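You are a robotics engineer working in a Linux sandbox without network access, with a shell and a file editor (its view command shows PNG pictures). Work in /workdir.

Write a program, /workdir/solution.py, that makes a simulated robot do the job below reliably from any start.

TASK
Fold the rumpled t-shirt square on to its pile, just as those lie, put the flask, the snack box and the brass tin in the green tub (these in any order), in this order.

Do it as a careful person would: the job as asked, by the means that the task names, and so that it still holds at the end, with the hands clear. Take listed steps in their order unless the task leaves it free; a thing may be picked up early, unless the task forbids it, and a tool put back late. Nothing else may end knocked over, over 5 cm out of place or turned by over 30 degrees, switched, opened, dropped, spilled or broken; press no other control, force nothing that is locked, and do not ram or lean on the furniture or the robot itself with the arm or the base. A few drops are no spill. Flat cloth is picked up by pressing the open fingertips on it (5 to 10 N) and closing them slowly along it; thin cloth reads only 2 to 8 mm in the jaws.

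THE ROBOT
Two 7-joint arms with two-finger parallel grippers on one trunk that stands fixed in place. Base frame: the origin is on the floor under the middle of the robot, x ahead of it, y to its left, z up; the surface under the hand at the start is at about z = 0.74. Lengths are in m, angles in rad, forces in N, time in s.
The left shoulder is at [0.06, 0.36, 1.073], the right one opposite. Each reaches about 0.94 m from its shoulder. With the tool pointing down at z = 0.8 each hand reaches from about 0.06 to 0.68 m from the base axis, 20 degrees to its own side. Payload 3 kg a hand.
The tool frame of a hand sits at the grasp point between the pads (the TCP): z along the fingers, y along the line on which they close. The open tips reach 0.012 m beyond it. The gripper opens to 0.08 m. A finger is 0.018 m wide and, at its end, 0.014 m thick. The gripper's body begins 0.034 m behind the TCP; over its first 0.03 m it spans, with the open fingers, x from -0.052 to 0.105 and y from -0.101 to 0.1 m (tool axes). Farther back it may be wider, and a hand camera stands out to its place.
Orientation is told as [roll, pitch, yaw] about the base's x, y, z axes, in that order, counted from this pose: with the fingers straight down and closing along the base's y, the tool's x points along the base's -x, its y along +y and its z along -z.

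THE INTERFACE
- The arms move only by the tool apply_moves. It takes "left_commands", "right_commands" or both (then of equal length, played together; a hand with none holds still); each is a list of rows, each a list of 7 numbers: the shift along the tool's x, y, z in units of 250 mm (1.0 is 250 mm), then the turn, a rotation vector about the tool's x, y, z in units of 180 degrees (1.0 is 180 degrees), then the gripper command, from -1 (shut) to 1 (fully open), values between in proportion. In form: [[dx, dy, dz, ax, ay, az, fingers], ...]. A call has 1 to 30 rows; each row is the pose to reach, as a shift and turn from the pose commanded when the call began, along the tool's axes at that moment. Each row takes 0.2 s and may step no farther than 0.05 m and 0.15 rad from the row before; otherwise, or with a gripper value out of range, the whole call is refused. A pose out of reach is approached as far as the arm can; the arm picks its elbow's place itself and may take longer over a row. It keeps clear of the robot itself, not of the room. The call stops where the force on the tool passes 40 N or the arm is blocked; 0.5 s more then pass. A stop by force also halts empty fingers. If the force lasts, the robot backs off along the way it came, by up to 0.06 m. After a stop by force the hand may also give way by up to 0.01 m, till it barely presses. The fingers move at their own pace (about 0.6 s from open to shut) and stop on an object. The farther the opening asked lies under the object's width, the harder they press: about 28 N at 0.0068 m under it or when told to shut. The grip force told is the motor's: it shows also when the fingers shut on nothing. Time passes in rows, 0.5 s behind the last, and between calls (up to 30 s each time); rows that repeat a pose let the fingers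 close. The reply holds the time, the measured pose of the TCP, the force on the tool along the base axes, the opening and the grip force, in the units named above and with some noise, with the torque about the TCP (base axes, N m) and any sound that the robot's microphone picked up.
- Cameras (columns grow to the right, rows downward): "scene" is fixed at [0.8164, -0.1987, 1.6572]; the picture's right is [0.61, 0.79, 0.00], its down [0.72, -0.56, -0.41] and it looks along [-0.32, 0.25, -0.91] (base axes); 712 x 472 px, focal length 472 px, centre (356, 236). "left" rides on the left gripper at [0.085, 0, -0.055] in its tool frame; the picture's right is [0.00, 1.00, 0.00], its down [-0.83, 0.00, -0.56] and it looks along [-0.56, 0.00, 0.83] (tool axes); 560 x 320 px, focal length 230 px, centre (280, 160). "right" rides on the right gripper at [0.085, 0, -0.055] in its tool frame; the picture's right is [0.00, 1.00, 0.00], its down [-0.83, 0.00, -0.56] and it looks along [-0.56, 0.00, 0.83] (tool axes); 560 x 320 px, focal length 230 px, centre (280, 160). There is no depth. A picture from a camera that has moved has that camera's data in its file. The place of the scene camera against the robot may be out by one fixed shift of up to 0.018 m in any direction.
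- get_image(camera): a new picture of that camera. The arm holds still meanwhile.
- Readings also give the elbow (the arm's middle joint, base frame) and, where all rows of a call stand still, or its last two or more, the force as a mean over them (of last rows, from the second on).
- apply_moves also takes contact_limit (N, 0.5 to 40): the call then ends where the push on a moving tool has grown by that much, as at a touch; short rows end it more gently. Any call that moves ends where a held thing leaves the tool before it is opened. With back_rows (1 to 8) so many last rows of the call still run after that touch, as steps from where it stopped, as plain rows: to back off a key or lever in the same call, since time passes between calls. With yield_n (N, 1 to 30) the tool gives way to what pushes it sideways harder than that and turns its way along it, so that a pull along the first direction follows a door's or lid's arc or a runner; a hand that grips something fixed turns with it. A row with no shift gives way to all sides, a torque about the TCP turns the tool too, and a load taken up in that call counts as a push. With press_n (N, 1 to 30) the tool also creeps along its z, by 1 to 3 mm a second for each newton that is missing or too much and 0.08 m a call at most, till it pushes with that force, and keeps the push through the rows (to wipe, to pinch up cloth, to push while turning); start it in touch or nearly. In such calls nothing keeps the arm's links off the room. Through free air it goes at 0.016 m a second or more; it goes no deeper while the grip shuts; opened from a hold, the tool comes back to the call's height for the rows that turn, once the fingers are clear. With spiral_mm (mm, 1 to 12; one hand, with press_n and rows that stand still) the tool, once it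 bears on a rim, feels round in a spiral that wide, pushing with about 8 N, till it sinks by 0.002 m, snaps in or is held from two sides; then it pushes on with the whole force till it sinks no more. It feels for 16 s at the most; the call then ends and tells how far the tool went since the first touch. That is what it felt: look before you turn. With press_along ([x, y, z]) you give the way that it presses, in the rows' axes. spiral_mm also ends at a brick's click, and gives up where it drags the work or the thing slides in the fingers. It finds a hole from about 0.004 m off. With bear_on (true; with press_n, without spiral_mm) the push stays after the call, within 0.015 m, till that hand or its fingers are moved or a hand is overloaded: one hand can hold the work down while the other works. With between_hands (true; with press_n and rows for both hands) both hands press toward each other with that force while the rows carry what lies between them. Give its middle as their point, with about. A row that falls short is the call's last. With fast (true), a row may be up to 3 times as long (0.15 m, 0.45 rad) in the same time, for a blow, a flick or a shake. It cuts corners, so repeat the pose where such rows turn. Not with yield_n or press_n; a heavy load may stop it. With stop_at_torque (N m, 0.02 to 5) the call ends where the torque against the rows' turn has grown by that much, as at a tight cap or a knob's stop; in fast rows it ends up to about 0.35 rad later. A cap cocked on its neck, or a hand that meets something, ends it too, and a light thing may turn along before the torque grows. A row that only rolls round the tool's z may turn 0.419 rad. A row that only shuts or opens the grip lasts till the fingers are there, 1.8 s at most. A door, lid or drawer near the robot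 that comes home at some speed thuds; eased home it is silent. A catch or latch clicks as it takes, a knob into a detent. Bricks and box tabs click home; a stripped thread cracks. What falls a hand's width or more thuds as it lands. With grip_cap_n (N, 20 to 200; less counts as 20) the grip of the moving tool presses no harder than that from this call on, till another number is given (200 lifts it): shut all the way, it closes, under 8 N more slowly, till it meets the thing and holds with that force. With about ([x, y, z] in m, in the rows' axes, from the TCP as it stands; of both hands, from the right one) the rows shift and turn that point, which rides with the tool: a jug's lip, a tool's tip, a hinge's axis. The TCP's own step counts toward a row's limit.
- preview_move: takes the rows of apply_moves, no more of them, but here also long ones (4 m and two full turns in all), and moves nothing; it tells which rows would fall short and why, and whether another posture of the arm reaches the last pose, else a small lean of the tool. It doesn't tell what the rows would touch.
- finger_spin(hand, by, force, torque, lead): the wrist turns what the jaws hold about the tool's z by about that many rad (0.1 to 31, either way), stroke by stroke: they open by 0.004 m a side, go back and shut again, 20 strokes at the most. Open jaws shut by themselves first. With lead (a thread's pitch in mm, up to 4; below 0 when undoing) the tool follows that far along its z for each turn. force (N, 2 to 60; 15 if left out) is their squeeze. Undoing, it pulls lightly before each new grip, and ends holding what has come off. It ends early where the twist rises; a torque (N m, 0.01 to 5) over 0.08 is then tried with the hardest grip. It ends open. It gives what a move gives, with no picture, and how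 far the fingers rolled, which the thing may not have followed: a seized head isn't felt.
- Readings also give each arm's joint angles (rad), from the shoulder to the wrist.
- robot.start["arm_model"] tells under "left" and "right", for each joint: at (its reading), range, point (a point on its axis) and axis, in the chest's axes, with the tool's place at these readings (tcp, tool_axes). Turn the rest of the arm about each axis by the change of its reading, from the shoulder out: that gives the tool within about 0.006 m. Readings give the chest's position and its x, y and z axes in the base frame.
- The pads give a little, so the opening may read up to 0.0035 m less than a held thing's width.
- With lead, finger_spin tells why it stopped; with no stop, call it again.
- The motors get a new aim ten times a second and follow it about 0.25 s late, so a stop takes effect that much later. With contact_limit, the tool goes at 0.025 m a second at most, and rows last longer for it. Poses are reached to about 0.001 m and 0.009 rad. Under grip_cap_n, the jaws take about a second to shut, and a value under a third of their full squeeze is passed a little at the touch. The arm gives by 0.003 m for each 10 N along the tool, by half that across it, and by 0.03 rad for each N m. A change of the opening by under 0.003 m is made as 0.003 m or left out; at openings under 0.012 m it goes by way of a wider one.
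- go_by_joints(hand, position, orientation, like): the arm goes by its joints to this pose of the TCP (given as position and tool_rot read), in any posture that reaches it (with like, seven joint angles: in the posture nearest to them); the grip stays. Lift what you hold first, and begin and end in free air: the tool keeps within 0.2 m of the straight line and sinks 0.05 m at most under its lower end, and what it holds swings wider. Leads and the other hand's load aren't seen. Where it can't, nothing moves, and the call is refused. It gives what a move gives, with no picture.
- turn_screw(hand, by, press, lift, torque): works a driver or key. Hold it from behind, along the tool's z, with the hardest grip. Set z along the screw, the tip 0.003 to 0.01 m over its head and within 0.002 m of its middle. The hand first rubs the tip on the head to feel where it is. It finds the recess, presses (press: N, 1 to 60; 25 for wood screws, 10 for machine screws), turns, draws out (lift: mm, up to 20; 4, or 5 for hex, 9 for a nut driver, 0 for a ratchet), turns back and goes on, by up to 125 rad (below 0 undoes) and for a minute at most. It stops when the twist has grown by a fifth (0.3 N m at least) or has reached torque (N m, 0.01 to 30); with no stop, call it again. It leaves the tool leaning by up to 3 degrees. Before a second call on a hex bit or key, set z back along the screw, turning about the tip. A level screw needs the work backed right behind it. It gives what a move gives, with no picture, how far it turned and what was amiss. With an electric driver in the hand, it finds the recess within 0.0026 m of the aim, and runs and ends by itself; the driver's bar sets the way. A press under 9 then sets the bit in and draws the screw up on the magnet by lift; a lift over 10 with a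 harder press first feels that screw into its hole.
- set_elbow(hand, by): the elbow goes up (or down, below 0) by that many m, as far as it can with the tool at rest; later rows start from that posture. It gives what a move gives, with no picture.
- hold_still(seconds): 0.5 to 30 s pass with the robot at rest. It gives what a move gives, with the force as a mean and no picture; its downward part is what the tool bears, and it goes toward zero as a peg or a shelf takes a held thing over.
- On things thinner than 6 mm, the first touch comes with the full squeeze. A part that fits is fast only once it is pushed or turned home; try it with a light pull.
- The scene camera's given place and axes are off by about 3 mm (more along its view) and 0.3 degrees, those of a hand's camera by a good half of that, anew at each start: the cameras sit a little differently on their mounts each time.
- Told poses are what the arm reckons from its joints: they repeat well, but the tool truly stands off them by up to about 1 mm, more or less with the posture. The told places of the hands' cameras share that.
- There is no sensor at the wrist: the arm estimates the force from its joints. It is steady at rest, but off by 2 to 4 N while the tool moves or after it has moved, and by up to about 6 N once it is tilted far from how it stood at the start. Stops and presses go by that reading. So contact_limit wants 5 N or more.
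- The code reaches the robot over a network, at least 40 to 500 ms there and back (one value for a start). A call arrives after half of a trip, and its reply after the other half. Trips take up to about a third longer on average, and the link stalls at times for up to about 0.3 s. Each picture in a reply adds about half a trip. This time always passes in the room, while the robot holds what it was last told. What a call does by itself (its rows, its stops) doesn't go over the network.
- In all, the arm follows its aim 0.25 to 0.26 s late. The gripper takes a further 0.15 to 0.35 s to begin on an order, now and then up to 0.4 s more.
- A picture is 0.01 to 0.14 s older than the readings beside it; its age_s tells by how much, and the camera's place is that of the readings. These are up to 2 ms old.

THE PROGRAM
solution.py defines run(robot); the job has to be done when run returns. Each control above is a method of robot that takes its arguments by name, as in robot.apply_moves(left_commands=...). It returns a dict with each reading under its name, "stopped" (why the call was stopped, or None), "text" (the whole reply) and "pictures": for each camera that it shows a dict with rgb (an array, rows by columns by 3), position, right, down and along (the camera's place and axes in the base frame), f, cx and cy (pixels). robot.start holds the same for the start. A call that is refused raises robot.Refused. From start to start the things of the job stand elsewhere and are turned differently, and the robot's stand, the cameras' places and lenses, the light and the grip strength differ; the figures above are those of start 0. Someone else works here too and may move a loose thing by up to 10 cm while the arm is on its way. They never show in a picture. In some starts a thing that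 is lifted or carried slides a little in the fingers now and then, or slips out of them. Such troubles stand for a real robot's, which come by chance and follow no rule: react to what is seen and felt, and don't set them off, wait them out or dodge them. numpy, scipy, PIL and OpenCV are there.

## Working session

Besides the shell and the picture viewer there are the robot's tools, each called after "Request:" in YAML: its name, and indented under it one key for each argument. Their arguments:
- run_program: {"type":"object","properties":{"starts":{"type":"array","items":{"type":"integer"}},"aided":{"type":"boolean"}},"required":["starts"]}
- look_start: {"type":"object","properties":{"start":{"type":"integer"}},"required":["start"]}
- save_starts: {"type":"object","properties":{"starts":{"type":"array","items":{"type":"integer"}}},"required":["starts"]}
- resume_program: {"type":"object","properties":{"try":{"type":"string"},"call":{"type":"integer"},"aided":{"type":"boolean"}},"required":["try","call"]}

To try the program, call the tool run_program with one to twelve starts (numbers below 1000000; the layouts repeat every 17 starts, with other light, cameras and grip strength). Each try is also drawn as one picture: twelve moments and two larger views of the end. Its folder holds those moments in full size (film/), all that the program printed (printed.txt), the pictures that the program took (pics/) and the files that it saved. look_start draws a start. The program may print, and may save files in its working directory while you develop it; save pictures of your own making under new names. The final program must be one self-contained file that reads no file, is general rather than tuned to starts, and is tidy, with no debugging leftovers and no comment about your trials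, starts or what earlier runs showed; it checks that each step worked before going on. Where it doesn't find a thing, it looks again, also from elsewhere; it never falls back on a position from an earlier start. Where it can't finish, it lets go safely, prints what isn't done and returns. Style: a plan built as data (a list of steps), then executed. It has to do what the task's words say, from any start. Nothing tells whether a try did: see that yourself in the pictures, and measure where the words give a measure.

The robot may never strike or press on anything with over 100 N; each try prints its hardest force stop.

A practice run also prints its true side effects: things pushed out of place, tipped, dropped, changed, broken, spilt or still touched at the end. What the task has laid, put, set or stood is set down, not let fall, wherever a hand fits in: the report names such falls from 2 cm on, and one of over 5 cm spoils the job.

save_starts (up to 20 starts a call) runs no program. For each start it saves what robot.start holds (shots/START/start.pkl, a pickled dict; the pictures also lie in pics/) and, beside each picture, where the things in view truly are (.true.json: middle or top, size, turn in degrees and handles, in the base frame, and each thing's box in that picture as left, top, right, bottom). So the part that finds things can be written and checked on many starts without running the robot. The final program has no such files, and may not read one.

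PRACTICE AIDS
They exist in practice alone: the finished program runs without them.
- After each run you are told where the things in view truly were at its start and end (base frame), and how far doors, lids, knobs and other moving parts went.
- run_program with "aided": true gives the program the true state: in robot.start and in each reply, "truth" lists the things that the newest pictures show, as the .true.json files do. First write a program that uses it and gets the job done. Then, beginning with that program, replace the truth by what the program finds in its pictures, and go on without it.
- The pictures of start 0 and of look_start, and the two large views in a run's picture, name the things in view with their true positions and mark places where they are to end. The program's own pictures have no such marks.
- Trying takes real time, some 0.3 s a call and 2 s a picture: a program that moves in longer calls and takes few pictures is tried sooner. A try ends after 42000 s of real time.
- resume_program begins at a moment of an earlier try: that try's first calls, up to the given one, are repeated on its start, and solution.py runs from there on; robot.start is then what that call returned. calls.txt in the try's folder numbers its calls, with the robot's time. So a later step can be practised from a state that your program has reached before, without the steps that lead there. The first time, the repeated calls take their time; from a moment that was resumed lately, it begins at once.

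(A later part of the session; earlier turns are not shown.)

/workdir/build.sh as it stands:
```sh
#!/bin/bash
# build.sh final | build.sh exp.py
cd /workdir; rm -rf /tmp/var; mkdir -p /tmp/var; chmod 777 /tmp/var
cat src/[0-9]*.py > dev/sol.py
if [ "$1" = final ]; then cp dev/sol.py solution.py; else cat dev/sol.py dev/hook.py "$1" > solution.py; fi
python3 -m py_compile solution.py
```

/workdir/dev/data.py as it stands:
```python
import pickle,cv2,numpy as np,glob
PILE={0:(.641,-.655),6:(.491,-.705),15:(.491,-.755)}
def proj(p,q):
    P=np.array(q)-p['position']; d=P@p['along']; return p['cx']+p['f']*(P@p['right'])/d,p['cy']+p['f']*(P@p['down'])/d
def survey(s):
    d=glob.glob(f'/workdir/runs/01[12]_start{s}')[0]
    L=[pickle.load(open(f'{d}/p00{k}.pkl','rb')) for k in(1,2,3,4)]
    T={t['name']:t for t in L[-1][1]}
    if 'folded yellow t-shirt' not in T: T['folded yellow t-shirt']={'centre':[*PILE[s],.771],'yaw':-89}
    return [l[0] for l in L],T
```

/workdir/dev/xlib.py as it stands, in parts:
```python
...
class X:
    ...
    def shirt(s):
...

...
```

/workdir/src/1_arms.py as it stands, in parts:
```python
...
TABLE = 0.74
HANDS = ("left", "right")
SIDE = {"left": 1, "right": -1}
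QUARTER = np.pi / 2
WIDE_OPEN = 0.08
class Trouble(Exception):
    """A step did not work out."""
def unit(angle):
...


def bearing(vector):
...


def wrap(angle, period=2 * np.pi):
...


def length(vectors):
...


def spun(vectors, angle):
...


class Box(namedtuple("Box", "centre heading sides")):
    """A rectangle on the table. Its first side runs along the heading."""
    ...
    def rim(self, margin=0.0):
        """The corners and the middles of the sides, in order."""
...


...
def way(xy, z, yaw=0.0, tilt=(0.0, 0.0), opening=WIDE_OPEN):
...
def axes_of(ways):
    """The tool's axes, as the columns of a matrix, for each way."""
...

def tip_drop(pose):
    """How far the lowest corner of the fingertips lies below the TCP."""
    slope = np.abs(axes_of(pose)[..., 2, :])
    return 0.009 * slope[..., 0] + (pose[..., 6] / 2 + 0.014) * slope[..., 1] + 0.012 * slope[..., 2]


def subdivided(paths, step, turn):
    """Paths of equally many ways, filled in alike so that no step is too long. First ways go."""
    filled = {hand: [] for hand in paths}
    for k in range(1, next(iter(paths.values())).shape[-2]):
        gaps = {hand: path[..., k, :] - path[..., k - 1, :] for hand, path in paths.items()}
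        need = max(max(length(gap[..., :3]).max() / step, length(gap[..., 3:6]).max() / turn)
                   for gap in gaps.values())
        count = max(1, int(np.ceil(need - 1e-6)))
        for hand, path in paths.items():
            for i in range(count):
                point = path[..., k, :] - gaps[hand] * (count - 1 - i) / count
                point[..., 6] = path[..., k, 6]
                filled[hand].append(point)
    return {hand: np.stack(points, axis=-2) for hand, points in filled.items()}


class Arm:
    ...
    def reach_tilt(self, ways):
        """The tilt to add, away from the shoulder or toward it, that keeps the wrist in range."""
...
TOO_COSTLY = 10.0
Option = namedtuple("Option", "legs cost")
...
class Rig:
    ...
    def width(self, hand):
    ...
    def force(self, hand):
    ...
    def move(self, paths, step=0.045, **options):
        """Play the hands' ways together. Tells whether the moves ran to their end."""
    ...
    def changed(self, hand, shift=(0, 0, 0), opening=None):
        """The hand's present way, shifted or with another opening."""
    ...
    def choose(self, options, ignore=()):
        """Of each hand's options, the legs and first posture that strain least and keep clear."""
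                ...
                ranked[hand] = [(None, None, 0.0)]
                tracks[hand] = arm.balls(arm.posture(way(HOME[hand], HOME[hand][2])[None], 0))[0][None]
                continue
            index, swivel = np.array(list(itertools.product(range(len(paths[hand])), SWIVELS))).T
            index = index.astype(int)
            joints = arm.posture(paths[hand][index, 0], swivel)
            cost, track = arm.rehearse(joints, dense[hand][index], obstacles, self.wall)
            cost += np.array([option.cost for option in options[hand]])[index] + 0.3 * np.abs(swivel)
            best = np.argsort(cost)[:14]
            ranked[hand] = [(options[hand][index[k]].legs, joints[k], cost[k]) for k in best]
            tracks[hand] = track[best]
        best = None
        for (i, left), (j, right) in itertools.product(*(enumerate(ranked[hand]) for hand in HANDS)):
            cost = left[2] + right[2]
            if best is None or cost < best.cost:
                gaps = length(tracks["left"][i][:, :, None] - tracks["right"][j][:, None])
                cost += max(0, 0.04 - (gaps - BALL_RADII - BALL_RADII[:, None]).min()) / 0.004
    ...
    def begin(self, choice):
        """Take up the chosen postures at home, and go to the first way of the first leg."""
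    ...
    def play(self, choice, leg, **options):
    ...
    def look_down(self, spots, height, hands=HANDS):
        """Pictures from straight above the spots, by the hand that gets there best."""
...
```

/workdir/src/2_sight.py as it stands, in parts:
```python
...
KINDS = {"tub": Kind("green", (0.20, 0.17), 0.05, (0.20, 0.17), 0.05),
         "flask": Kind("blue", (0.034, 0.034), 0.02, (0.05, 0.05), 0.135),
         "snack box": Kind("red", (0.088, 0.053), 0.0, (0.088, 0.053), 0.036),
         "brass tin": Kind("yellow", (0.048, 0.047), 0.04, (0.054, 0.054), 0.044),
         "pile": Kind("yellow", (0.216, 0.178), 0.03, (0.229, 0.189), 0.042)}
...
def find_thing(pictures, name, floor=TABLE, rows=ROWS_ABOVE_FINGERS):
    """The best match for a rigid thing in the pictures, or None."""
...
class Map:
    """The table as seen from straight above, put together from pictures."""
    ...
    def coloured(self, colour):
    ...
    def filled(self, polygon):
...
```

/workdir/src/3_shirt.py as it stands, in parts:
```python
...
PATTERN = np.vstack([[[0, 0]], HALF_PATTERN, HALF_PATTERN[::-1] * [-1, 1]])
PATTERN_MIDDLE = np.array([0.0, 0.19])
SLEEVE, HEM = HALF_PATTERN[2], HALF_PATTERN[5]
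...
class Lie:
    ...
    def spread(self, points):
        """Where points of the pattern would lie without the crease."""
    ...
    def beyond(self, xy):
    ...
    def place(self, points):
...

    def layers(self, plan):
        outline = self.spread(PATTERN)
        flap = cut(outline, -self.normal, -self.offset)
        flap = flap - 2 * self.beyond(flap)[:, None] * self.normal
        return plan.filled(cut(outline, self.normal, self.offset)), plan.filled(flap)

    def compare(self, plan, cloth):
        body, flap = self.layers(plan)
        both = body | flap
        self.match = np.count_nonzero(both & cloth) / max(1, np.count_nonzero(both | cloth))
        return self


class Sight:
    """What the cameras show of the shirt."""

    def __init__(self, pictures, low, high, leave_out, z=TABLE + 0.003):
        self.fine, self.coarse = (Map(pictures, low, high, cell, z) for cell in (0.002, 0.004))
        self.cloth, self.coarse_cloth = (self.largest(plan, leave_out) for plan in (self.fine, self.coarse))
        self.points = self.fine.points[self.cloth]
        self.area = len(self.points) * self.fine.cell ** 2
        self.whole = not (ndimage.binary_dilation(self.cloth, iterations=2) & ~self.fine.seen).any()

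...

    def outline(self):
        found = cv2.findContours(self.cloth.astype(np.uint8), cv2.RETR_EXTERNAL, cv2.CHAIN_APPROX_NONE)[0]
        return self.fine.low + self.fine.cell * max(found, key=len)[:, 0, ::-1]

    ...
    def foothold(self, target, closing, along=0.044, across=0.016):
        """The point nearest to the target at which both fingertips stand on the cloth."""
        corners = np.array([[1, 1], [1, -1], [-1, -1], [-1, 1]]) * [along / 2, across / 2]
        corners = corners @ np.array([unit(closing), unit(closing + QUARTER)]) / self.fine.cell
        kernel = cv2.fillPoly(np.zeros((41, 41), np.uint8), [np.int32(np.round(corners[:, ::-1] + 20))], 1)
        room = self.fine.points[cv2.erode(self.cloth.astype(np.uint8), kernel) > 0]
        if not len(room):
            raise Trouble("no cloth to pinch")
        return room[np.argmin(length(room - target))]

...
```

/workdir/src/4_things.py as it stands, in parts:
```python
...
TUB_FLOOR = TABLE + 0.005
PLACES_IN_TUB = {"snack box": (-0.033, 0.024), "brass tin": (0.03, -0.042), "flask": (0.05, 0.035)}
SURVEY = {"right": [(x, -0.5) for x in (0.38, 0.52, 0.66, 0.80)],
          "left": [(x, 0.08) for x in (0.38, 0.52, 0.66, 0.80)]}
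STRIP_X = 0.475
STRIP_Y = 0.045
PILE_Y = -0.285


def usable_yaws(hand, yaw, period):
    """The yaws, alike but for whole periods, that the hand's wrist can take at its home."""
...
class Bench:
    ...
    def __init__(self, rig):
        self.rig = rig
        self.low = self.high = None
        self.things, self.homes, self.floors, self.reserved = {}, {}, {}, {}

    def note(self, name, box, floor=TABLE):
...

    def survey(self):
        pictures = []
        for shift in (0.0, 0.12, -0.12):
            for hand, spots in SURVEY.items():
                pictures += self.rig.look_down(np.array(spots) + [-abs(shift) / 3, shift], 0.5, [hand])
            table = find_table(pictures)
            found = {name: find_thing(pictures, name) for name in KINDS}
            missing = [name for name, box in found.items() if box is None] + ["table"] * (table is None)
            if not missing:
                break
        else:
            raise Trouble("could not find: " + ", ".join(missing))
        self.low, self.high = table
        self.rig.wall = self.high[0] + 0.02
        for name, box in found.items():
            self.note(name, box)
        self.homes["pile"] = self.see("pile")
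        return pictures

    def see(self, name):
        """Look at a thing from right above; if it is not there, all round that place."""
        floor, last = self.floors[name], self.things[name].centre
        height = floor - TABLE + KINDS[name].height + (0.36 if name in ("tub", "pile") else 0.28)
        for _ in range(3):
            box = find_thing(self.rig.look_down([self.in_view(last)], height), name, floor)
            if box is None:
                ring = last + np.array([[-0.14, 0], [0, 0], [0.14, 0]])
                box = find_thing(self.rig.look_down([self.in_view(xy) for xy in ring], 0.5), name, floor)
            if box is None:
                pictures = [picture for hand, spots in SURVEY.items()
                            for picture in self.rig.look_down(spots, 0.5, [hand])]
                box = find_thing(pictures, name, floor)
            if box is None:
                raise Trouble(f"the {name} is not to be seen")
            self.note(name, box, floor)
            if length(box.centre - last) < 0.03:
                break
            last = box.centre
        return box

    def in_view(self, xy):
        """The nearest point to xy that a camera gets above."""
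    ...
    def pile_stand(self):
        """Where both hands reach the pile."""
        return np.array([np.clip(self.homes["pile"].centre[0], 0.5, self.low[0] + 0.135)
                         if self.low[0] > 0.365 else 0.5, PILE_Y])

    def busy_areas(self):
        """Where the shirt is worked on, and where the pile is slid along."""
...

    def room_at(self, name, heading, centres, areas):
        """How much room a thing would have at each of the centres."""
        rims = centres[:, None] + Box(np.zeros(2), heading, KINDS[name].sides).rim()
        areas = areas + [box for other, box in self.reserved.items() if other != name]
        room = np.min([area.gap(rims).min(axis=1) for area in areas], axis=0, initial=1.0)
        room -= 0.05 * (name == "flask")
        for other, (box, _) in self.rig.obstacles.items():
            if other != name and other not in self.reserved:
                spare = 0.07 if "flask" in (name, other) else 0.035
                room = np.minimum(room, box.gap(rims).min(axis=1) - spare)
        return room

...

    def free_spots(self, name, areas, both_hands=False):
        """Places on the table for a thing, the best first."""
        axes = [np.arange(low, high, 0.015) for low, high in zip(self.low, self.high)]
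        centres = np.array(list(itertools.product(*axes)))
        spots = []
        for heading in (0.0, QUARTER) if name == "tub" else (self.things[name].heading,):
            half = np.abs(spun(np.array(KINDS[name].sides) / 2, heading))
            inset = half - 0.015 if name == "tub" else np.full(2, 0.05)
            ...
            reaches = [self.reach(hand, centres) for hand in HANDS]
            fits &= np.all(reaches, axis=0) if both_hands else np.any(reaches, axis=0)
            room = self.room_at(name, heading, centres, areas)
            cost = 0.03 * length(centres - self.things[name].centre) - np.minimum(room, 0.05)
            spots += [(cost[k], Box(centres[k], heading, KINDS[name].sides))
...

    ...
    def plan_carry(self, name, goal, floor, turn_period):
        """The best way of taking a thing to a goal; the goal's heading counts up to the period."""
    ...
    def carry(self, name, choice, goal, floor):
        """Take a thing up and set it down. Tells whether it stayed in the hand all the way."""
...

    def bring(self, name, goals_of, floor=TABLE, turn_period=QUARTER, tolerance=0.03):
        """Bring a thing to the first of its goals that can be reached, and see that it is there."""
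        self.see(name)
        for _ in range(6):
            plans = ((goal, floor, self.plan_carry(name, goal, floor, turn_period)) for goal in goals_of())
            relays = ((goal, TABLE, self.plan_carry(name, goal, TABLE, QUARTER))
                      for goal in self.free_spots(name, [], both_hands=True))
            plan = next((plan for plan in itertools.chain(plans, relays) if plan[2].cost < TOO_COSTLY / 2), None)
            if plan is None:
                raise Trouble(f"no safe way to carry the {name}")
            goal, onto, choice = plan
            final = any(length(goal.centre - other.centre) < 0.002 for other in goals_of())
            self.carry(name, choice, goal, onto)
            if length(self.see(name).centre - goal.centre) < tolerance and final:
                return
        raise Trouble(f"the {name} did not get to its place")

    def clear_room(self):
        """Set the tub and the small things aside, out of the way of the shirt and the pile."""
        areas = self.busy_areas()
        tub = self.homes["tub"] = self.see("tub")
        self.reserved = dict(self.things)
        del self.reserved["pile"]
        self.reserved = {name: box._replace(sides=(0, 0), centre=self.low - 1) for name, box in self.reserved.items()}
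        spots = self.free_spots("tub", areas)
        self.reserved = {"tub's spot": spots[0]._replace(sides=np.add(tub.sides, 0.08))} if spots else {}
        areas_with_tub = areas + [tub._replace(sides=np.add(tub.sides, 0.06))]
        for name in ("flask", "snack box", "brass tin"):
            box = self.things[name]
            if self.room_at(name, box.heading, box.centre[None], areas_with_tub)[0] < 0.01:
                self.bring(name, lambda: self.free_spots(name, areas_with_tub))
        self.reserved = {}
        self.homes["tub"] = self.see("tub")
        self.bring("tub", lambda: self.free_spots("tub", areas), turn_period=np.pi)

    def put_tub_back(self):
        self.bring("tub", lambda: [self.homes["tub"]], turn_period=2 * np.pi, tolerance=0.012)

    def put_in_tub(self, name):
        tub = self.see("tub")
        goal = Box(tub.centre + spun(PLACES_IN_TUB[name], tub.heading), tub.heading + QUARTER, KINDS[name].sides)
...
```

View /workdir/start0/pics/000_scene.png

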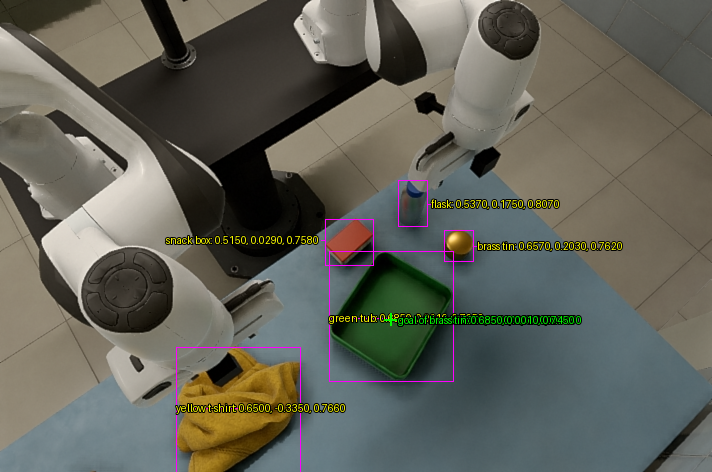

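```bash
cd /workdir/dev && cat > lay.py <<'E'
from data import *
for s in range(17):
    P,T=survey(s)
    print(s,' '.join('%s(%.2f,%.2f,%d)'%(n.split()[-1][:4] if 'fold' not in n else 'pile',*T[n]['centre'][:2],T[n].get('yaw',0)) for n in sorted(T)))
print(T['yellow t-shirt']); print(T['green tub']); print(T['flask'])
E
python3 lay.py; ls ../runs | tail -30 | tr '\n' ' '
```

```text
005_start56 005_start73 005_start90 006_start22 006_start39 006_start5 007_start22 007_start39 007_start5 007_start56 008_start56 009_start56 010_start56 011_start0 011_start1 011_start2 011_start3 011_start4 011_start5 011_start6 011_start7 011_start8 012_start10 012_start11 012_start12 012_start13 012_start14 012_start15 012_start16 012_start9 Traceback (most recent call last):
  File "/workdir/dev/lay.py", line 4, in <module>
    print(s,' '.join('%s(%.2f,%.2f,%d)'%(n.split()[-1][:4] if 'fold' not in n else 'pile',*T[n]['centre'][:2],T[n].get('yaw',0)) for n in sorted(T)))
            ~~~~~~~~^^^^^^^^^^^^^^^^^^^^^^^^^^^^^^^^^^^^^^^^^^^^^^^^^^^^^^^^^^^^^^^^^^^^^^^^^^^^^^^^^^^^^^^^^^^^^^^^^^^^^^^^^^^^^^^^^^^^^^^^^^^^^^^^
  File "/workdir/dev/lay.py", line 4, in <genexpr>
    print(s,' '.join('%s(%.2f,%.2f,%d)'%(n.split()[-1][:4] if 'fold' not in n else 'pile',*T[n]['centre'][:2],T[n].get('yaw',0)) for n in sorted(T)))
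                                                                                           ~~~~^^^^^^^^^^
KeyError: 'centre'
```

```bash
cd /workdir/dev && cat > lay.py <<'E'
from data import *
for s in range(17):
    P,T=survey(s)
    print(s,' '.join('%s(%.2f,%.2f,%d)'%(n.split()[-1][:4] if 'fold' not in n else 'pile',*(T[n].get('centre') or T[n].get('middle') or T[n].get('top'))[:2],T[n].get('yaw',0)) for n in sorted(T)))
print(T['yellow t-shirt']); print(T['green tub']); print(T['flask'])
E
python3 lay.py
```

```text
0 tin(0.66,0.20,45) flas(0.54,0.17,142) pile(0.69,-0.66,-89) tub(0.69,0.00,-160) bask(0.69,0.00,-160) box(0.52,0.03,6) t-sh(0.65,-0.34,0)
1 tin(0.85,0.01,-51) flas(0.47,0.15,-46) pile(0.64,-0.61,-91) tub(0.67,0.17,174) bask(0.67,0.17,174) box(0.59,-0.05,79) t-sh(0.71,-0.27,0)
2 tin(0.81,-0.01,2) flas(0.31,0.03,-108) pile(0.49,-0.66,-91) tub(0.51,-0.04,68) bask(0.51,-0.04,68) box(0.31,-0.11,75) t-sh(0.48,-0.34,0)
3 tin(0.75,-0.05,-110) flas(0.41,0.26,123) pile(0.54,-0.61,-91) tub(0.56,0.04,-177) bask(0.56,0.04,-177) box(0.40,0.11,69) t-sh(0.62,-0.27,0)
4 tin(0.90,0.08,16) flas(0.50,0.24,-168) pile(0.69,-0.56,-91) tub(0.72,0.12,68) bask(0.72,0.12,68) box(0.53,-0.00,-23) t-sh(0.66,-0.17,0)
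5 tin(0.73,-0.05,-88) flas(0.33,0.14,19) pile(0.49,-0.56,-91) tub(0.49,0.23,4) bask(0.49,0.23,4) box(0.39,-0.04,-123) t-sh(0.50,-0.24,0)
6 tin(0.84,-0.02,65) flas(0.44,0.14,67) pile(0.49,-0.70,-89) tub(0.55,-0.11,-69) bask(0.55,-0.11,-69) box(0.55,0.12,142) t-sh(0.50,-0.41,0)
7 tin(0.65,-0.01,97) flas(0.40,0.18,69) pile(0.44,-0.71,-91) tub(0.43,0.00,168) bask(0.43,0.00,168) box(0.31,-0.23,-90) t-sh(0.44,-0.41,0)
8 tin(0.66,-0.07,96) flas(0.57,-0.05,-75) pile(0.44,-0.61,-91) tub(0.49,0.15,8) bask(0.49,0.15,8) box(0.29,-0.01,82) t-sh(0.41,-0.21,0)
9 tin(0.64,-0.10,102) flas(0.55,-0.17,-6) pile(0.49,-0.76,-91) tub(0.42,0.07,171) bask(0.42,0.07,171) box(0.35,-0.25,57) t-sh(0.55,-0.42,0)
10 tin(0.86,-0.05,168) flas(0.43,0.26,-178) pile(0.54,-0.66,-89) tub(0.58,-0.01,21) bask(0.58,-0.01,21) box(0.38,-0.07,-18) t-sh(0.58,-0.36,0)
11 tin(0.83,-0.15,-19) flas(0.41,-0.14,118) pile(0.59,-0.70,-89) tub(0.60,0.05,-84) bask(0.60,0.05,-84) box(0.42,-0.01,171) t-sh(0.65,-0.32,0)
12 tin(0.36,-0.15,177) flas(0.33,-0.25,26) pile(0.49,-0.70,-89) tub(0.43,0.18,36) bask(0.43,0.18,36) box(0.54,-0.06,108) t-sh(0.48,-0.40,0)
13 tin(0.69,0.07,-139) flas(0.52,-0.10,-171) pile(0.49,-0.61,-91) tub(0.50,0.21,-28) bask(0.50,0.21,-28) box(0.35,-0.06,126) t-sh(0.55,-0.27,0)
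14 tin(0.73,0.16,-166) flas(0.37,0.09,-38) pile(0.54,-0.61,-91) tub(0.54,0.03,-178) bask(0.54,0.03,-178) box(0.44,0.26,-164) t-sh(0.49,-0.29,0)
15 tin(0.76,0.02,85) flas(0.41,0.04,23) pile(0.49,-0.76,-89) tub(0.64,-0.15,-67) bask(0.64,-0.15,-67) box(0.32,-0.22,-173) t-sh(0.47,-0.49,0)
16 tin(0.81,0.12,-67) flas(0.47,0.32,-146) pile(0.59,-0.56,-91) tub(0.61,0.12,22) bask(0.61,0.12,22) box(0.41,0.13,-132) t-sh(0.57,-0.17,0)
{'name': 'yellow t-shirt', 'centre': [0.568, -0.167, 0.766], 'corners': [[0.635, -0.074, 0.748], [0.474, -0.097, 0.745], [0.483, -0.221, 0.771], [0.632, -0.285, 0.747]], 'top_z': 0.813, 'own_corners': [[0.582, -0.179, 0.741], [0.569, -0.113, 0.741], [0.56, -0.072, 0.745], [0.606, -0.258, 0.741]], 'lies_open': 0.24, 'neck': [0.605, -0.058, 0.741]}
{'name': 'green tub', 'centre': [0.609, 0.123, 0.765], 'size': [0.17, 0.2, 0.05], 'yaw': 22.0, 'tilt': 0, 'foot_top_z': [0.74, 0.79]}
{'name': 'flask', 'centre': [0.465, 0.322, 0.807], 'size': [0.05, 0.05, 0.135], 'yaw': -146.0, 'tilt': 0, 'foot_top_z': [0.74, 0.875]}
```

```bash
cd /workdir && python3 - <<'E'
import re
p='src/4_things.py'; s=open(p).read()
s=s.replace('''STRIP_X = 0.475
STRIP_Y = 0.045
PILE_Y = -0.285
''','''SMALL_THINGS = ("flask", "snack box", "brass tin")
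PILE_STAND = np.array([0.5, -0.285])
''')
s=s.replace("self.things, self.homes, self.floors, self.reserved = {}, {}, {}, {}","self.things, self.homes, self.floors = {}, {}, {}\n        self.overview = []")
s=s.replace('''        pictures = []
        for shift in (0.0, 0.12, -0.12):''','''        pictures = self.overview
        for shift in (0.0, 0.12, -0.12):''')
s=s.replace('''        self.homes["pile"] = self.see("pile")
        return pictures
''','''        self.homes["pile"] = self.see("pile")
''')
s=s.replace('''        return np.array([np.clip(self.homes["pile"].centre[0], 0.5, self.low[0] + 0.135)
                         if self.low[0] > 0.365 else 0.5, PILE_Y])
''','''        return np.maximum(PILE_STAND, self.low + 0.13)
''')
s=s.replace('''    def room_at(self, name, heading, centres, areas):''','''    def room_at(self, name, heading, centres, areas, ignore=()):''')
s=s.replace('''        areas = areas + [box for other, box in self.reserved.items() if other != name]
''','')
s=s.replace("if other != name and other not in self.reserved:","if other != name and other not in ignore:")
s=s.replace("def free_spots(self, name, areas, both_hands=False):","def free_spots(self, name, areas, ignore=(), both_hands=False):")
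s=s.replace("room = self.room_at(name, heading, centres, areas)\n","room = self.room_at(name, heading, centres, areas, ignore)\n")
s=s.replace("half = np.abs(spun(np.array(KINDS[name].sides) / 2, heading))","half = Box(np.zeros(2), heading, KINDS[name].sides).rim().max(axis=0)")
i=s.index("    def bring(")
s=s[:i]+'''    def bring(self, name, goals_of, floor=TABLE, turn_period=QUARTER, tolerance=0.03):
        """Bring a thing to the first of its goals that can be reached, and see that it is there."""
        self.see(name)
        for _ in range(7):
            goal, choice = self.first_carry(name, goals_of(), floor, turn_period)
            if choice is None:
                goal, choice = self.first_carry(name, self.free_spots(name, [], both_hands=True), TABLE, QUARTER)
                if choice is None:
                    raise Trouble(f"no safe way to carry the {name}")
                self.carry(name, choice, goal, TABLE)
                self.see(name)
                continue
            arrived = self.carry(name, choice, goal, floor)
            if length(self.see(name).centre - goal.centre) < tolerance and arrived:
                return
        raise Trouble(f"the {name} did not get to its place")

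    def first_carry(self, name, goals, floor, turn_period):
        for goal in goals:
            choice = self.plan_carry(name, goal, floor, turn_period)
            if choice.cost < TOO_COSTLY / 2:
                return goal, choice
        return None, None

    def clear_room(self):
        """Set the tub and the small things aside, out of the way of the shirt and the pile."""
        areas = self.busy_areas()
        for_tub = [self.things["tub"]] + self.free_spots("tub", areas, SMALL_THINGS)[:1]
        kept_clear = areas + [box._replace(sides=np.add(box.sides, 0.07)) for box in for_tub]
        for name in SMALL_THINGS:
            box = self.things[name]
            if self.room_at(name, box.heading, box.centre[None], kept_clear)[0] < 0.01:
                self.bring(name, lambda: self.free_spots(name, kept_clear))
        self.homes["tub"] = self.see("tub")
        self.bring("tub", lambda: self.free_spots("tub", areas), turn_period=np.pi)

    def put_tub_back(self):
        if "tub" in self.homes:
            self.bring("tub", lambda: [self.homes["tub"]], turn_period=np.pi, tolerance=0.015)

    def put_in_tub(self, name):
        tub = self.see("tub")
        heading = self.homes["tub"].heading + wrap(tub.heading - self.homes["tub"].heading, np.pi)
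        goal = Box(tub.centre + spun(PLACES_IN_TUB[name], heading), heading + QUARTER, KINDS[name].sides)
        self.bring(name, lambda: [goal], TUB_FLOOR, QUARTER if name == "flask" else np.pi)

    def slide_pile(self, goal, tolerance):
        """Push the pile over the table with the two open fingertips of one hand."""
        for _ in range(5):
            pile = self.see("pile")
            error = goal - pile.centre
            if length(error) < tolerance:
                return
            side = int(np.round(wrap(bearing(error) - pile.heading) / QUARTER))
            normal = pile.heading + side * QUARTER
            course = unit(normal + np.clip(wrap(bearing(error) - normal), -0.45, 0.45))
            start = pile.centre - course * (pile.sides[side % 2] / 2 + 0.009) / (course @ unit(normal))
            shift = course * (error @ unit(normal)) / (course @ unit(normal))
            turn = np.clip(wrap(self.homes["pile"].heading - pile.heading, np.pi), -length(shift), length(shift))
            choice = min((self.rig.choose({hand: self.pushes(hand, start, shift, normal, turn)}, ("pile",))
                          for hand in HANDS), key=lambda option: option.cost)
            self.rig.begin(choice)
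            if self.rig.play(choice, 1, contact_limit=10) and self.rig.play(choice, 2, step=0.008):
                self.note("pile", pile._replace(centre=pile.centre + shift), self.floors["pile"])
                self.rig.play(choice, 3, step=0.016)
                self.rig.play(choice, 4)
        raise Trouble("the pile did not get to its place")

    @staticmethod
    def pushes(hand, start, shift, normal, turn):
        back, end = -0.03 * unit(normal), start + shift
        stations = [(start + back, 0.08, 0), (start + back, 0.005, 0), (start + 0.1 * shift, 0.005, 0),
                    (end, 0.005, turn), (end + back, 0.007, turn), (end + back, 0.08, turn)]
        options = []
        for yaw, lean in itertools.product(usable_yaws(hand, normal, np.pi), (0.5, 0.3, 0.1)):
            ways = np.array([tips_at(xy, height, yaw + part, lean * unit(normal + part), WIDE_OPEN)
                             for xy, height, part in stations])
            options.append(Option([ways[:1], ways[1:2], ways[2:3], ways[3:4], ways[4:]], 8 * (0.5 - lean)))
        return options
'''
open(p,'w').write(s)
p='src/1_arms.py'; s=open(p).read()
i=s.index("def tip_drop"); j=s.index("def subdivided")
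s=s[:i]+'''def tips_at(xy, height, yaw, tilt, opening):
    """The way that has the fingertips over xy, their lowest corner that high over the table."""
    pose = way(xy, TABLE + height, yaw, tilt, opening)
    axes = axes_of(pose)
    pose[:3] -= 0.012 * axes[:, 2]
    pose[2] += np.abs(axes[2, :2]) @ [0.009, opening / 2 + 0.014]
    return pose


'''+s[j:]
s=s.replace("best = np.argsort(cost)[:14]","best = np.argsort(cost)[:60]")
open(p,'w').write(s)
E
grep -n "tip_drop" src/*; sed -n 1,60p dev/xlib.py | head -5; cat runs/007_start22/printed.txt | head -60
```

```text
import time, pickle, json
import numpy as np, cv2
from scipy.spatial.transform import Rotation as Rot, Slerp
R0=np.diag([-1.,1.,-1.])
def rpy(r,p,y): return Rot.from_euler('xyz',[r,p,y]).as_matrix()@R0
VARIANT 3
```

```bash
cd /workdir && python3 - <<'E'
p='src/3_shirt.py'; s=open(p).read()
s=s.replace('''    def layers(self, plan):''','''    def beneath(self, xy):
        """The points of the pattern that lie at a spot, one for each layer there."""
        both = np.array([xy, xy - 2 * self.beyond(xy) * self.normal])
        points = (both - self.middle) @ self.axes.T + PATTERN_MIDDLE
        return [point for point in points
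                if cv2.pointPolygonTest(PATTERN.astype(np.float32), tuple(point), True) > -0.012]

    def layers(self, plan):''')
s=s.replace('''    def compare(self, plan, cloth):
        body, flap = self.layers(plan)
        both = body | flap
''','''    def compare(self, plan, cloth):
        body, flap = self.layers(plan)
        both = (body | flap) & plan.seen
''')
i=s.index('    def __init__(self, pictures, low, high, leave_out'); j=s.index('    def outline(self):')
s=s[:i]+'''    def __init__(self, pictures, low, high, leave_out):
        plan = Map(pictures, low, high, 0.004)
        points = plan.points[self.largest(plan, leave_out)]
        if len(points):
            low, high = np.maximum(low, points.min(axis=0) - 0.1), np.minimum(high, points.max(axis=0) + 0.1)
        self.fine, self.coarse = (Map(pictures, low, high, cell) for cell in (0.002, 0.004))
        self.cloth, self.coarse_cloth = (self.largest(plan, leave_out) for plan in (self.fine, self.coarse))
        self.points = self.fine.points[self.cloth]
        self.area = len(self.points) * self.fine.cell ** 2
        self.whole = self.area > 0.012 and not (ndimage.binary_dilation(self.cloth) & ~self.fine.seen).any()

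    @staticmethod
    def largest(plan, leave_out):
        cloth = plan.coloured("yellow")
        for polygon in leave_out:
            cloth &= ~plan.filled(polygon)
        cloth = np.pad(ndimage.binary_opening(cloth), 1, mode="edge")
        labels, count = ndimage.label(ndimage.binary_closing(cloth)[1:-1, 1:-1])
        if not count:
            return labels > 0
        return ndimage.binary_fill_holes(labels == np.argmax(np.bincount(labels[labels > 0])))

    def extent(self):
        """The least rectangle round the cloth, its long side first."""
        centre, sides, degrees = cv2.minAreaRect(self.outline().astype(np.float32))
        return Box(np.array(centre), np.radians(degrees) + QUARTER * (sides[1] > sides[0]), np.sort(sides)[::-1])

'''+s[j:]
s=s.replace("room = self.fine.points[cv2.erode(self.cloth.astype(np.uint8), kernel) > 0]","room = self.fine.points[cv2.erode(self.cloth.astype(np.uint8), kernel, borderValue=0) > 0]")
open(p,'w').write(s)
E
cat > src/5_cloth.py <<'E'


# ---------------------------------------------------------------------------------------------
# Handling the cloth: pinch it, let it hang, and draw it down on to the table or the pile.
# ---------------------------------------------------------------------------------------------

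PINCH_OPENING = 0.03
IN_FINGERS = 0.015
LAYER = 0.003
RELEASE_LEAN = 0.4

# inward: the direction on the table that is to point at the other hand once the cloth hangs
# along, above: the hand's place then, from the middle of the line that the cloth hangs from
Grip = namedtuple("Grip", "xy inward closing layers along above")
# axis: of that line; forward: the way the hands go last; upright: share of the lift that is
# straight up; track: rows of x, y, height and how far the cloth's top has lain down (-1 to 1)
Lay = namedtuple("Lay", "axis forward upright track")


def stations(grip, middle, lay):
    """One hand's rows of x, y, height, turn, lying down and share of the lift."""
    track, forward = np.array(lay.track), unit(lay.forward)
    outward = lay.axis + np.pi * (grip.along < 0)
    swing = wrap(outward - bearing(grip.xy - middle)) * (grip.along != 0)
    turn = swing + wrap(outward + np.pi - grip.inward - swing)
    top = track[0, 2] + grip.above
    rows = [[*grip.xy, 0.04, 0, 0, 0]]
    for share in (0, 0.25, 0.5, 0.75, 1):
        radius = (1 - share) * length(grip.xy - middle) + share * abs(grip.along)
        xy = (1 - share) * middle + share * track[0, :2] + radius * unit(outward - (1 - share) * swing)
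        rows.append([*xy, top * min(1, lay.upright + 1.2 * share), share * turn, 0, share])
    for x, y, height, laid in track[1:]:
        xy = [x, y] + grip.along * unit(lay.axis) + grip.above * np.sin(laid * QUARTER) * forward
        rows.append([*xy, height + grip.above * np.cos(laid * QUARTER), turn, laid, 1])
    for ahead, up in ((0.02, 0.004), (0.04, 0.03), (0.04, 0.08)):
        rows.append([*(xy + ahead * forward), track[-1, 2] + up, turn, 1, 1])
    return np.array(rows)


class Cloth:
    """Takes up the cloth with one hand or both, and lays it down again."""

    def __init__(self, rig):
        self.rig = rig

    def options(self, hand, grip, middle, lay, skews):
        rows = stations(grip, middle, lay)
        xy, height, turn, laid, share = rows[:, :2], *rows[:, 2:].T
        steps = np.array([0.07, 0.022, 0.011, 0.005, 0]) + 0.002 + LAYER * (grip.layers - 1)
        inward = unit(grip.inward + turn).T * (grip.along != 0)
        lean = -RELEASE_LEAN * laid[:, None] * unit(lay.forward)
        options = []
        for skew, pitch, splay in itertools.product(skews, (0, 0.15, -0.15, 0.3, -0.3, -0.55), (0, 0.15, 0.3)):
            for yaw in usable_yaws(hand, grip.closing + skew - QUARTER, np.pi):
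                down = tips_at(grip.xy, steps, yaw, pitch * unit(yaw), PINCH_OPENING)
                tilt = lean + share[:, None] * splay * inward + (1 - share[:, None]) * pitch * unit(yaw)
                tilt += self.rig.arms[hand].reach_tilt(tips_at(xy, height, yaw + turn, tilt, 0.0))
                ways = tips_at(xy, height, yaw + turn, tilt, 0.0)
                ways[-3:, 6] = 0.014 + 0.004 * grip.layers
                options.append(Option([down[:1], down[1:], ways[:6], ways[6:-3], ways[-3:]],
                                      4 * abs(skew) + 3 * abs(pitch) + 2 * splay + 0.1 * abs(yaw)))
        return options

    def plan(self, grips, lay, skews=(0.0,), ignore=("shirt",)):
        """The best choice of hands and postures for the grips."""
        middle = np.mean([grip.xy for grip in grips], axis=0)
        choices = []
        for hands in itertools.permutations(HANDS, len(grips)):
            leftward = sum(SIDE[hand] * (grip.xy[1] + grip.along * np.sin(lay.axis))
                           for hand, grip in zip(hands, grips))
            if len(grips) == 1 or leftward > -0.05:
                choices.append(self.rig.choose({hand: self.options(hand, grip, middle, lay, skews)
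                                                for hand, grip in zip(hands, grips)}, ignore))
        return min(choices, key=lambda choice: choice.cost)

    def pinch(self, choice):
        """Press the open fingertips on the cloth and shut them. Tells whether all hands hold."""
        rig = self.rig
        idle = {hand: rig.force(hand)[2] for hand in choice.legs}
        rig.play(choice, 1)
        empty = list(choice.legs)
        for attempt in range(3):
            for _ in range(4):
                lacks = {hand: 8 + 4 * attempt - abs(rig.force(hand)[2] - idle[hand]) for hand in empty}
                if all(-6 < lack < 4 for lack in lacks.values()):
                    break
                rig.move({hand: [rig.changed(hand, (0, 0, -0.00035 * lack))] for hand, lack in lacks.items()})
            rig.move({hand: [rig.changed(hand, opening=0.0)] for hand in empty})
            empty = [hand for hand in empty if rig.width(hand) < 0.001]
            if not empty:
                return True
            rig.move({hand: [rig.changed(hand, opening=PINCH_OPENING)] for hand in empty})
        return False

    def tighten(self, choice, slack):
        """Draw the hands apart till the cloth between them is taut, and keep that span."""
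        rig = self.rig
        before = {hand: rig.aim[hand][:2].copy() for hand in HANDS}
        apart = unit(bearing(before["left"] - before["right"]))
        taut = not rig.move({hand: [rig.changed(hand, (*(SIDE[hand] * apart * slack / 2), 0))] for hand in HANDS},
                            step=0.004, contact_limit=5)
        for hand, legs in choice.legs.items():
            for leg in legs[3:]:
                leg[:, :2] += rig.aim[hand][:2] - before[hand] - 0.002 * taut * SIDE[hand] * apart

    def holding(self, choice):
        return all(self.rig.width(hand) > 0.0006 for hand in choice.legs)

    def handle(self, choice, slack=0.0, pace=0.035):
        """Pinch, lift, lay and let go. Tells whether the cloth was held throughout."""
        rig = self.rig
        rig.begin(choice)
        held = self.pinch(choice) and rig.play(choice, 2) and self.holding(choice)
        if held and slack:
            self.tighten(choice, slack)
        held = held and self.holding(choice) and rig.play(choice, 3, step=pace) and self.holding(choice)
        if held:
            rig.move({hand: [rig.changed(hand, opening=legs[4][0, 6])] for hand, legs in choice.legs.items()})
            rig.play(choice, 4, step=0.02)
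        else:
            self.let_go(choice)
        return held

    def let_go(self, choice):
        """Bring down whatever is still held, and open the hands."""
        rig = self.rig
        lows = {hand: rig.changed(hand) for hand in choice.legs}
        for pose in lows.values():
            pose[2] = min(pose[2], TABLE + 0.13)
        rig.move(lows)
        rig.move({hand: [rig.changed(hand, opening=0.05)] for hand in choice.legs})
        rig.move({hand: [rig.changed(hand, (0, 0, 0.08))] for hand in choice.legs})


# ---------------------------------------------------------------------------------------------
# Spreading and folding the shirt.
# ---------------------------------------------------------------------------------------------

PACKET = np.array([0.222, 0.186])
STRIP_MIDDLE = np.array([0.57, 0.055])
SHIRT_LENGTH = 0.42
RAKE = 0.0
FARTHEST = 0.92


class Shirt:
    """The shirt: what it looks like now, and the moves that take it a stage on."""

    def __init__(self, rig, bench):
        self.rig, self.bench, self.cloth = rig, bench, Cloth(rig)
        self.sight = None
        self.collar_way = 0.0

    def take_in(self, pictures):
        shadows = []
        for name, picture in itertools.product(("pile", "brass tin"), pictures):
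            box, top = self.rig.obstacles[name]
            eye, rim = np.array(picture["position"]), box.rim(0.016)
            raised = eye[:2] + (rim - eye[:2]) * (eye[2] - TABLE) / (eye[2] - top)
            shadows.append(cv2.convexHull(np.vstack([rim, raised]).astype(np.float32))[:, 0])
        self.sight = Sight(pictures, self.bench.low + 0.005, self.bench.high, shadows)
        if self.sight.area > 0.005:
            self.rig.obstacles["shirt"] = (self.sight.extent(), TABLE + 0.02)
        return self.sight.whole

    def look(self):
        centre = self.rig.obstacles["shirt"][0].centre
        spots = [self.bench.in_view(centre + [shift, 0]) for shift in (-0.14, 0.14)]
        if not self.take_in(self.rig.look_down(spots, 0.5)):
            self.take_in(self.bench.look_over())
        if self.sight.area < 0.005:
            raise Trouble("the shirt is not to be seen")

    def perform(self, candidates, skews=(0.0,), ignore=("shirt",), **options):
        """Carry out the first candidate that the arms can do. None if there is no such one."""
        for grips, lay in candidates:
            choice = self.cloth.plan(grips, lay, skews, ignore)
            if choice.cost < TOO_COSTLY:
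                self.rig.obstacles["shirt"] = (Box(np.mean(lay.track, axis=0)[:2], 0.0, (0.3, 0.3)), TABLE + 0.02)
                return self.cloth.handle(choice, **options)
        return None

    def tip_grip(self, tip, direction, along):
        return Grip(self.sight.foothold(tip, direction), direction + np.pi, direction, 1.5, along, 0.0)

    def draw_out(self, tips):
        """Lift the shirt by one corner and draw it out into a rope across the table."""
        x = max(0.52, self.bench.low[0] + 0.12)
        track = [(x, -0.27, 0.5, 0), (x, -0.26, 0.46, 0), (x, 0.12, 0.07, 0.5), (x, 0.19, 0.012, 1)]
        return self.perform((([self.tip_grip(*tip, 0.0)._replace(inward=-QUARTER)], Lay(QUARTER, QUARTER, 0.4, track))
                             for tip in tips), skews=(0, 0.4, -0.4), pace=0.045)

    def toward_robot(self, end, y, drop):
        """The track that lays out cloth hanging that far down, and ends at x = end."""
        start = min(end + drop + 0.05, FARTHEST)
        return [(min(start, 0.66), y, drop + 0.04, 0), (start, y, drop + 0.03, 0),
                (end + 0.1, y, 0.085, 0.3), (end, y, 0.012, 1)]

    def spread_by_ends(self):
        """Hold the two ends of the rope apart, and lay out what hangs between them."""
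        tips = self.sight.tips()[:6]
        pairs = sorted(itertools.combinations(tips, 2), key=lambda pair: -length(pair[0][0] - pair[1][0]))
        end = max(0.36, self.bench.low[0] + 0.04)

        def candidates():
            for pair in pairs[:4]:
                right, left = sorted(pair, key=lambda tip: tip[0][1])
                half = length(left[0] - right[0]) / 2 - 0.03
                yield ([self.tip_grip(*left, half), self.tip_grip(*right, -half)],
                       Lay(QUARTER, np.pi, 0.3, self.toward_robot(end, -0.06, 0.33)))
        return self.perform(candidates(), skews=(0, 0.4, -0.4), slack=0.16)

    def corner_grip(self, lie, corner, toward):
        """A grip on a corner of the pattern, and the pattern's point in it; None if it is covered."""
        inside = corner + 0.03 * unit(bearing(PATTERN_MIDDLE - corner))
        inward = bearing(lie.place(inside + 0.04 * unit(toward)) - lie.place(inside))
        xy = self.sight.foothold(lie.place(corner), inward + QUARTER)
        points = lie.beneath(xy)
        if not points or max(length(point - corner) for point in points) > 0.075:
            return None
        return Grip(xy, inward, inward + QUARTER, len(points), 0.0, 0.0), np.mean(points, axis=0)

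    def side_grips(self, lie, side, sleeve_left):
        """Grips on one side's sleeve and hem corner, and how far the shirt will hang below them."""
        sleeve, hem = SLEEVE * [side, 1], HEM * [side, 1]
        down = QUARTER + (1 - RAKE) * wrap(bearing(hem - sleeve) - QUARTER)
        found = [self.corner_grip(lie, sleeve, down), self.corner_grip(lie, hem, down + np.pi)]
        if None in found:
            return None
        frame = np.array([unit(down) * (-1 if sleeve_left else 1), unit(down - side * QUARTER)])
        middle = (found[0][1] + found[1][1]) / 2
        grips = []
        for grip, point in found:
            along, above = frame @ (point - middle)
            grips.append(grip._replace(along=along, above=above))
        return grips, -((PATTERN - middle) @ frame[1]).min()

    def spread_by_side(self, lie):
        """Hang the shirt from the sleeve and the hem corner of one side, and lay it out flat."""
        end = np.clip(0.35, self.bench.low[0] + 0.04 + 0.04 * RAKE, self.bench.low[0] + 0.11)

        def candidates():
            for side in sorted((1, -1), key=lambda side: -lie.place(SLEEVE * [side, 1])[1]):
                found = self.side_grips(lie, side, lie.place(SLEEVE * [side, 1])[1] > lie.middle[1])
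                if found:
                    yield found[0], Lay(QUARTER, np.pi, 0.3, self.toward_robot(end, 0.0, found[1]))
        return self.perform(candidates(), skews=(0, 0.35, -0.35))

    def fold_sides(self, lie):
        """Lift the shirt by one side's fold line and lay it down in a Z: both sides end up under."""
        self.collar_way = -QUARTER * np.sign(np.sin(lie.heading))
        half, (x, y) = PACKET[1] / 2, STRIP_MIDDLE
        free = PACKET[1] - IN_FINGERS

        def candidates():
            for side in sorted((1, -1), key=lambda side: lie.spread([side, 0])[0]):
                ends = [self.sight.foothold(lie.spread([side * half, down]), lie.heading + QUARTER, across=0.026)
                        for down in (0.015, 0.41)]
                span = length(ends[1] - ends[0])
                grips = [Grip(xy, lie.heading + np.pi * k, lie.heading + QUARTER, 1, span * (0.5 - k), 0.0)
                         for k, xy in enumerate(ends)]
                ahead = -side * np.sign(np.sin(lie.heading))
                crease = x + ahead * half
                track = [(crease - ahead * 0.13, y, 0.36, 0), (crease - ahead * 0.13, y, 0.345, 0),
                         (crease + ahead * 0.13, y, 0.11, -0.3), (crease + ahead * 0.06, y, free - 0.015, 0),
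                         (crease - ahead * 0.02, y, free - 0.01, 0), (crease - ahead * 0.11, y, 0.115, 0.5),
                         (crease - ahead * 0.155, y, 0.06, 1), (crease - ahead * free, y, 0.018, 1)]
                yield grips, Lay(self.collar_way, QUARTER * (1 + ahead), 1.0, track)
        return self.perform(candidates(), slack=0.024, pace=0.028)

    def fold_onto_pile(self, strip, neck):
        """Lift the strip by its middle and draw it on to the pile, the collar's half on top."""
        pile, top = self.rig.obstacles["pile"]
        top -= TABLE
        down = unit(strip.heading) * np.sign(unit(strip.heading) @ (strip.centre - neck))
        crease = strip.centre + down * (PACKET[0] - strip.sides[0] / 2)
        grips = []
        for side in (1, -1):
            outward = bearing(down) - side * QUARTER
            xy = self.sight.foothold(crease + PACKET[1] * unit(outward), bearing(down), across=0.024)
            grips.append(Grip(crease + unit(outward) * ((xy - crease) @ unit(outward)),
                              outward + np.pi, bearing(down), 3, side, 0.0))
        span = length(grips[0].xy - grips[1].xy)
        grips = [grip._replace(along=grip.along * span / 2) for grip in grips]
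        heading = wrap(pile.heading, np.pi)
        half, hang = PACKET[0] / 2, PACKET[0] - IN_FINGERS
        track = [(*(pile.centre + ahead * unit(heading)), top + height, laid) for ahead, height, laid in (
            (half + 0.03, hang + 0.035, 0), (half + 0.04, hang - 0.04, 0),
            (0.075 - half, 0.08, 0.5), (IN_FINGERS - half, 0.025, 1))]
        return self.perform([(grips, Lay(heading + QUARTER, heading + np.pi, 1.0, track))],
                            slack=0.012, pace=0.025)
E
python3 - <<'E'
p='/workdir/src/1_arms.py'; s=open(p).read()
i=s.index("def tips_at"); j=s.index("def subdivided")
s=s[:i]+'''def tips_at(xy, height, yaw, tilt, opening):
    """Ways that have the fingertips over xy, their lowest corner that high over the table."""
    poses = np.zeros(np.shape(height) + (7,))
    poses[..., :2], poses[..., 2], poses[..., 3], poses[..., 4:6] = xy, TABLE + height, yaw, tilt
    poses[..., 6] = opening
    axes = axes_of(poses)
    poses[..., :3] -= 0.012 * axes[..., 2]
    poses[..., 2] += np.abs(axes[..., 2, :2]) @ [0.009, opening / 2 + 0.014]
    return poses


'''+s[j:]
open(p,'w').write(s)
p='/workdir/src/4_things.py'; s=open(p).read()
s=s.replace('''        pictures = self.overview
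        for shift in (0.0, 0.12, -0.12):
            for hand, spots in SURVEY.items():
                pictures += self.rig.look_down(np.array(spots) + [-abs(shift) / 3, shift], 0.5, [hand])
''','''        pictures = self.overview
        for shift in (0.0, 0.12, -0.12):
            pictures += self.look_over(shift)
''')
s=s.replace('''    def survey(self):''','''    def look_over(self, shift=0.0):
        return [picture for hand, spots in SURVEY.items()
                for picture in self.rig.look_down(np.array(spots) + [0, shift], 0.5, [hand])]

    def survey(self):''')
s=s.replace('''                pictures = [picture for hand, spots in SURVEY.items()
                            for picture in self.rig.look_down(spots, 0.5, [hand])]
                box = find_thing(pictures, name, floor)
''','''                box = find_thing(self.look_over(), name, floor)
''')
open(p,'w').write(s)
E
./build.sh final && echo ok
```

```text
ok
```

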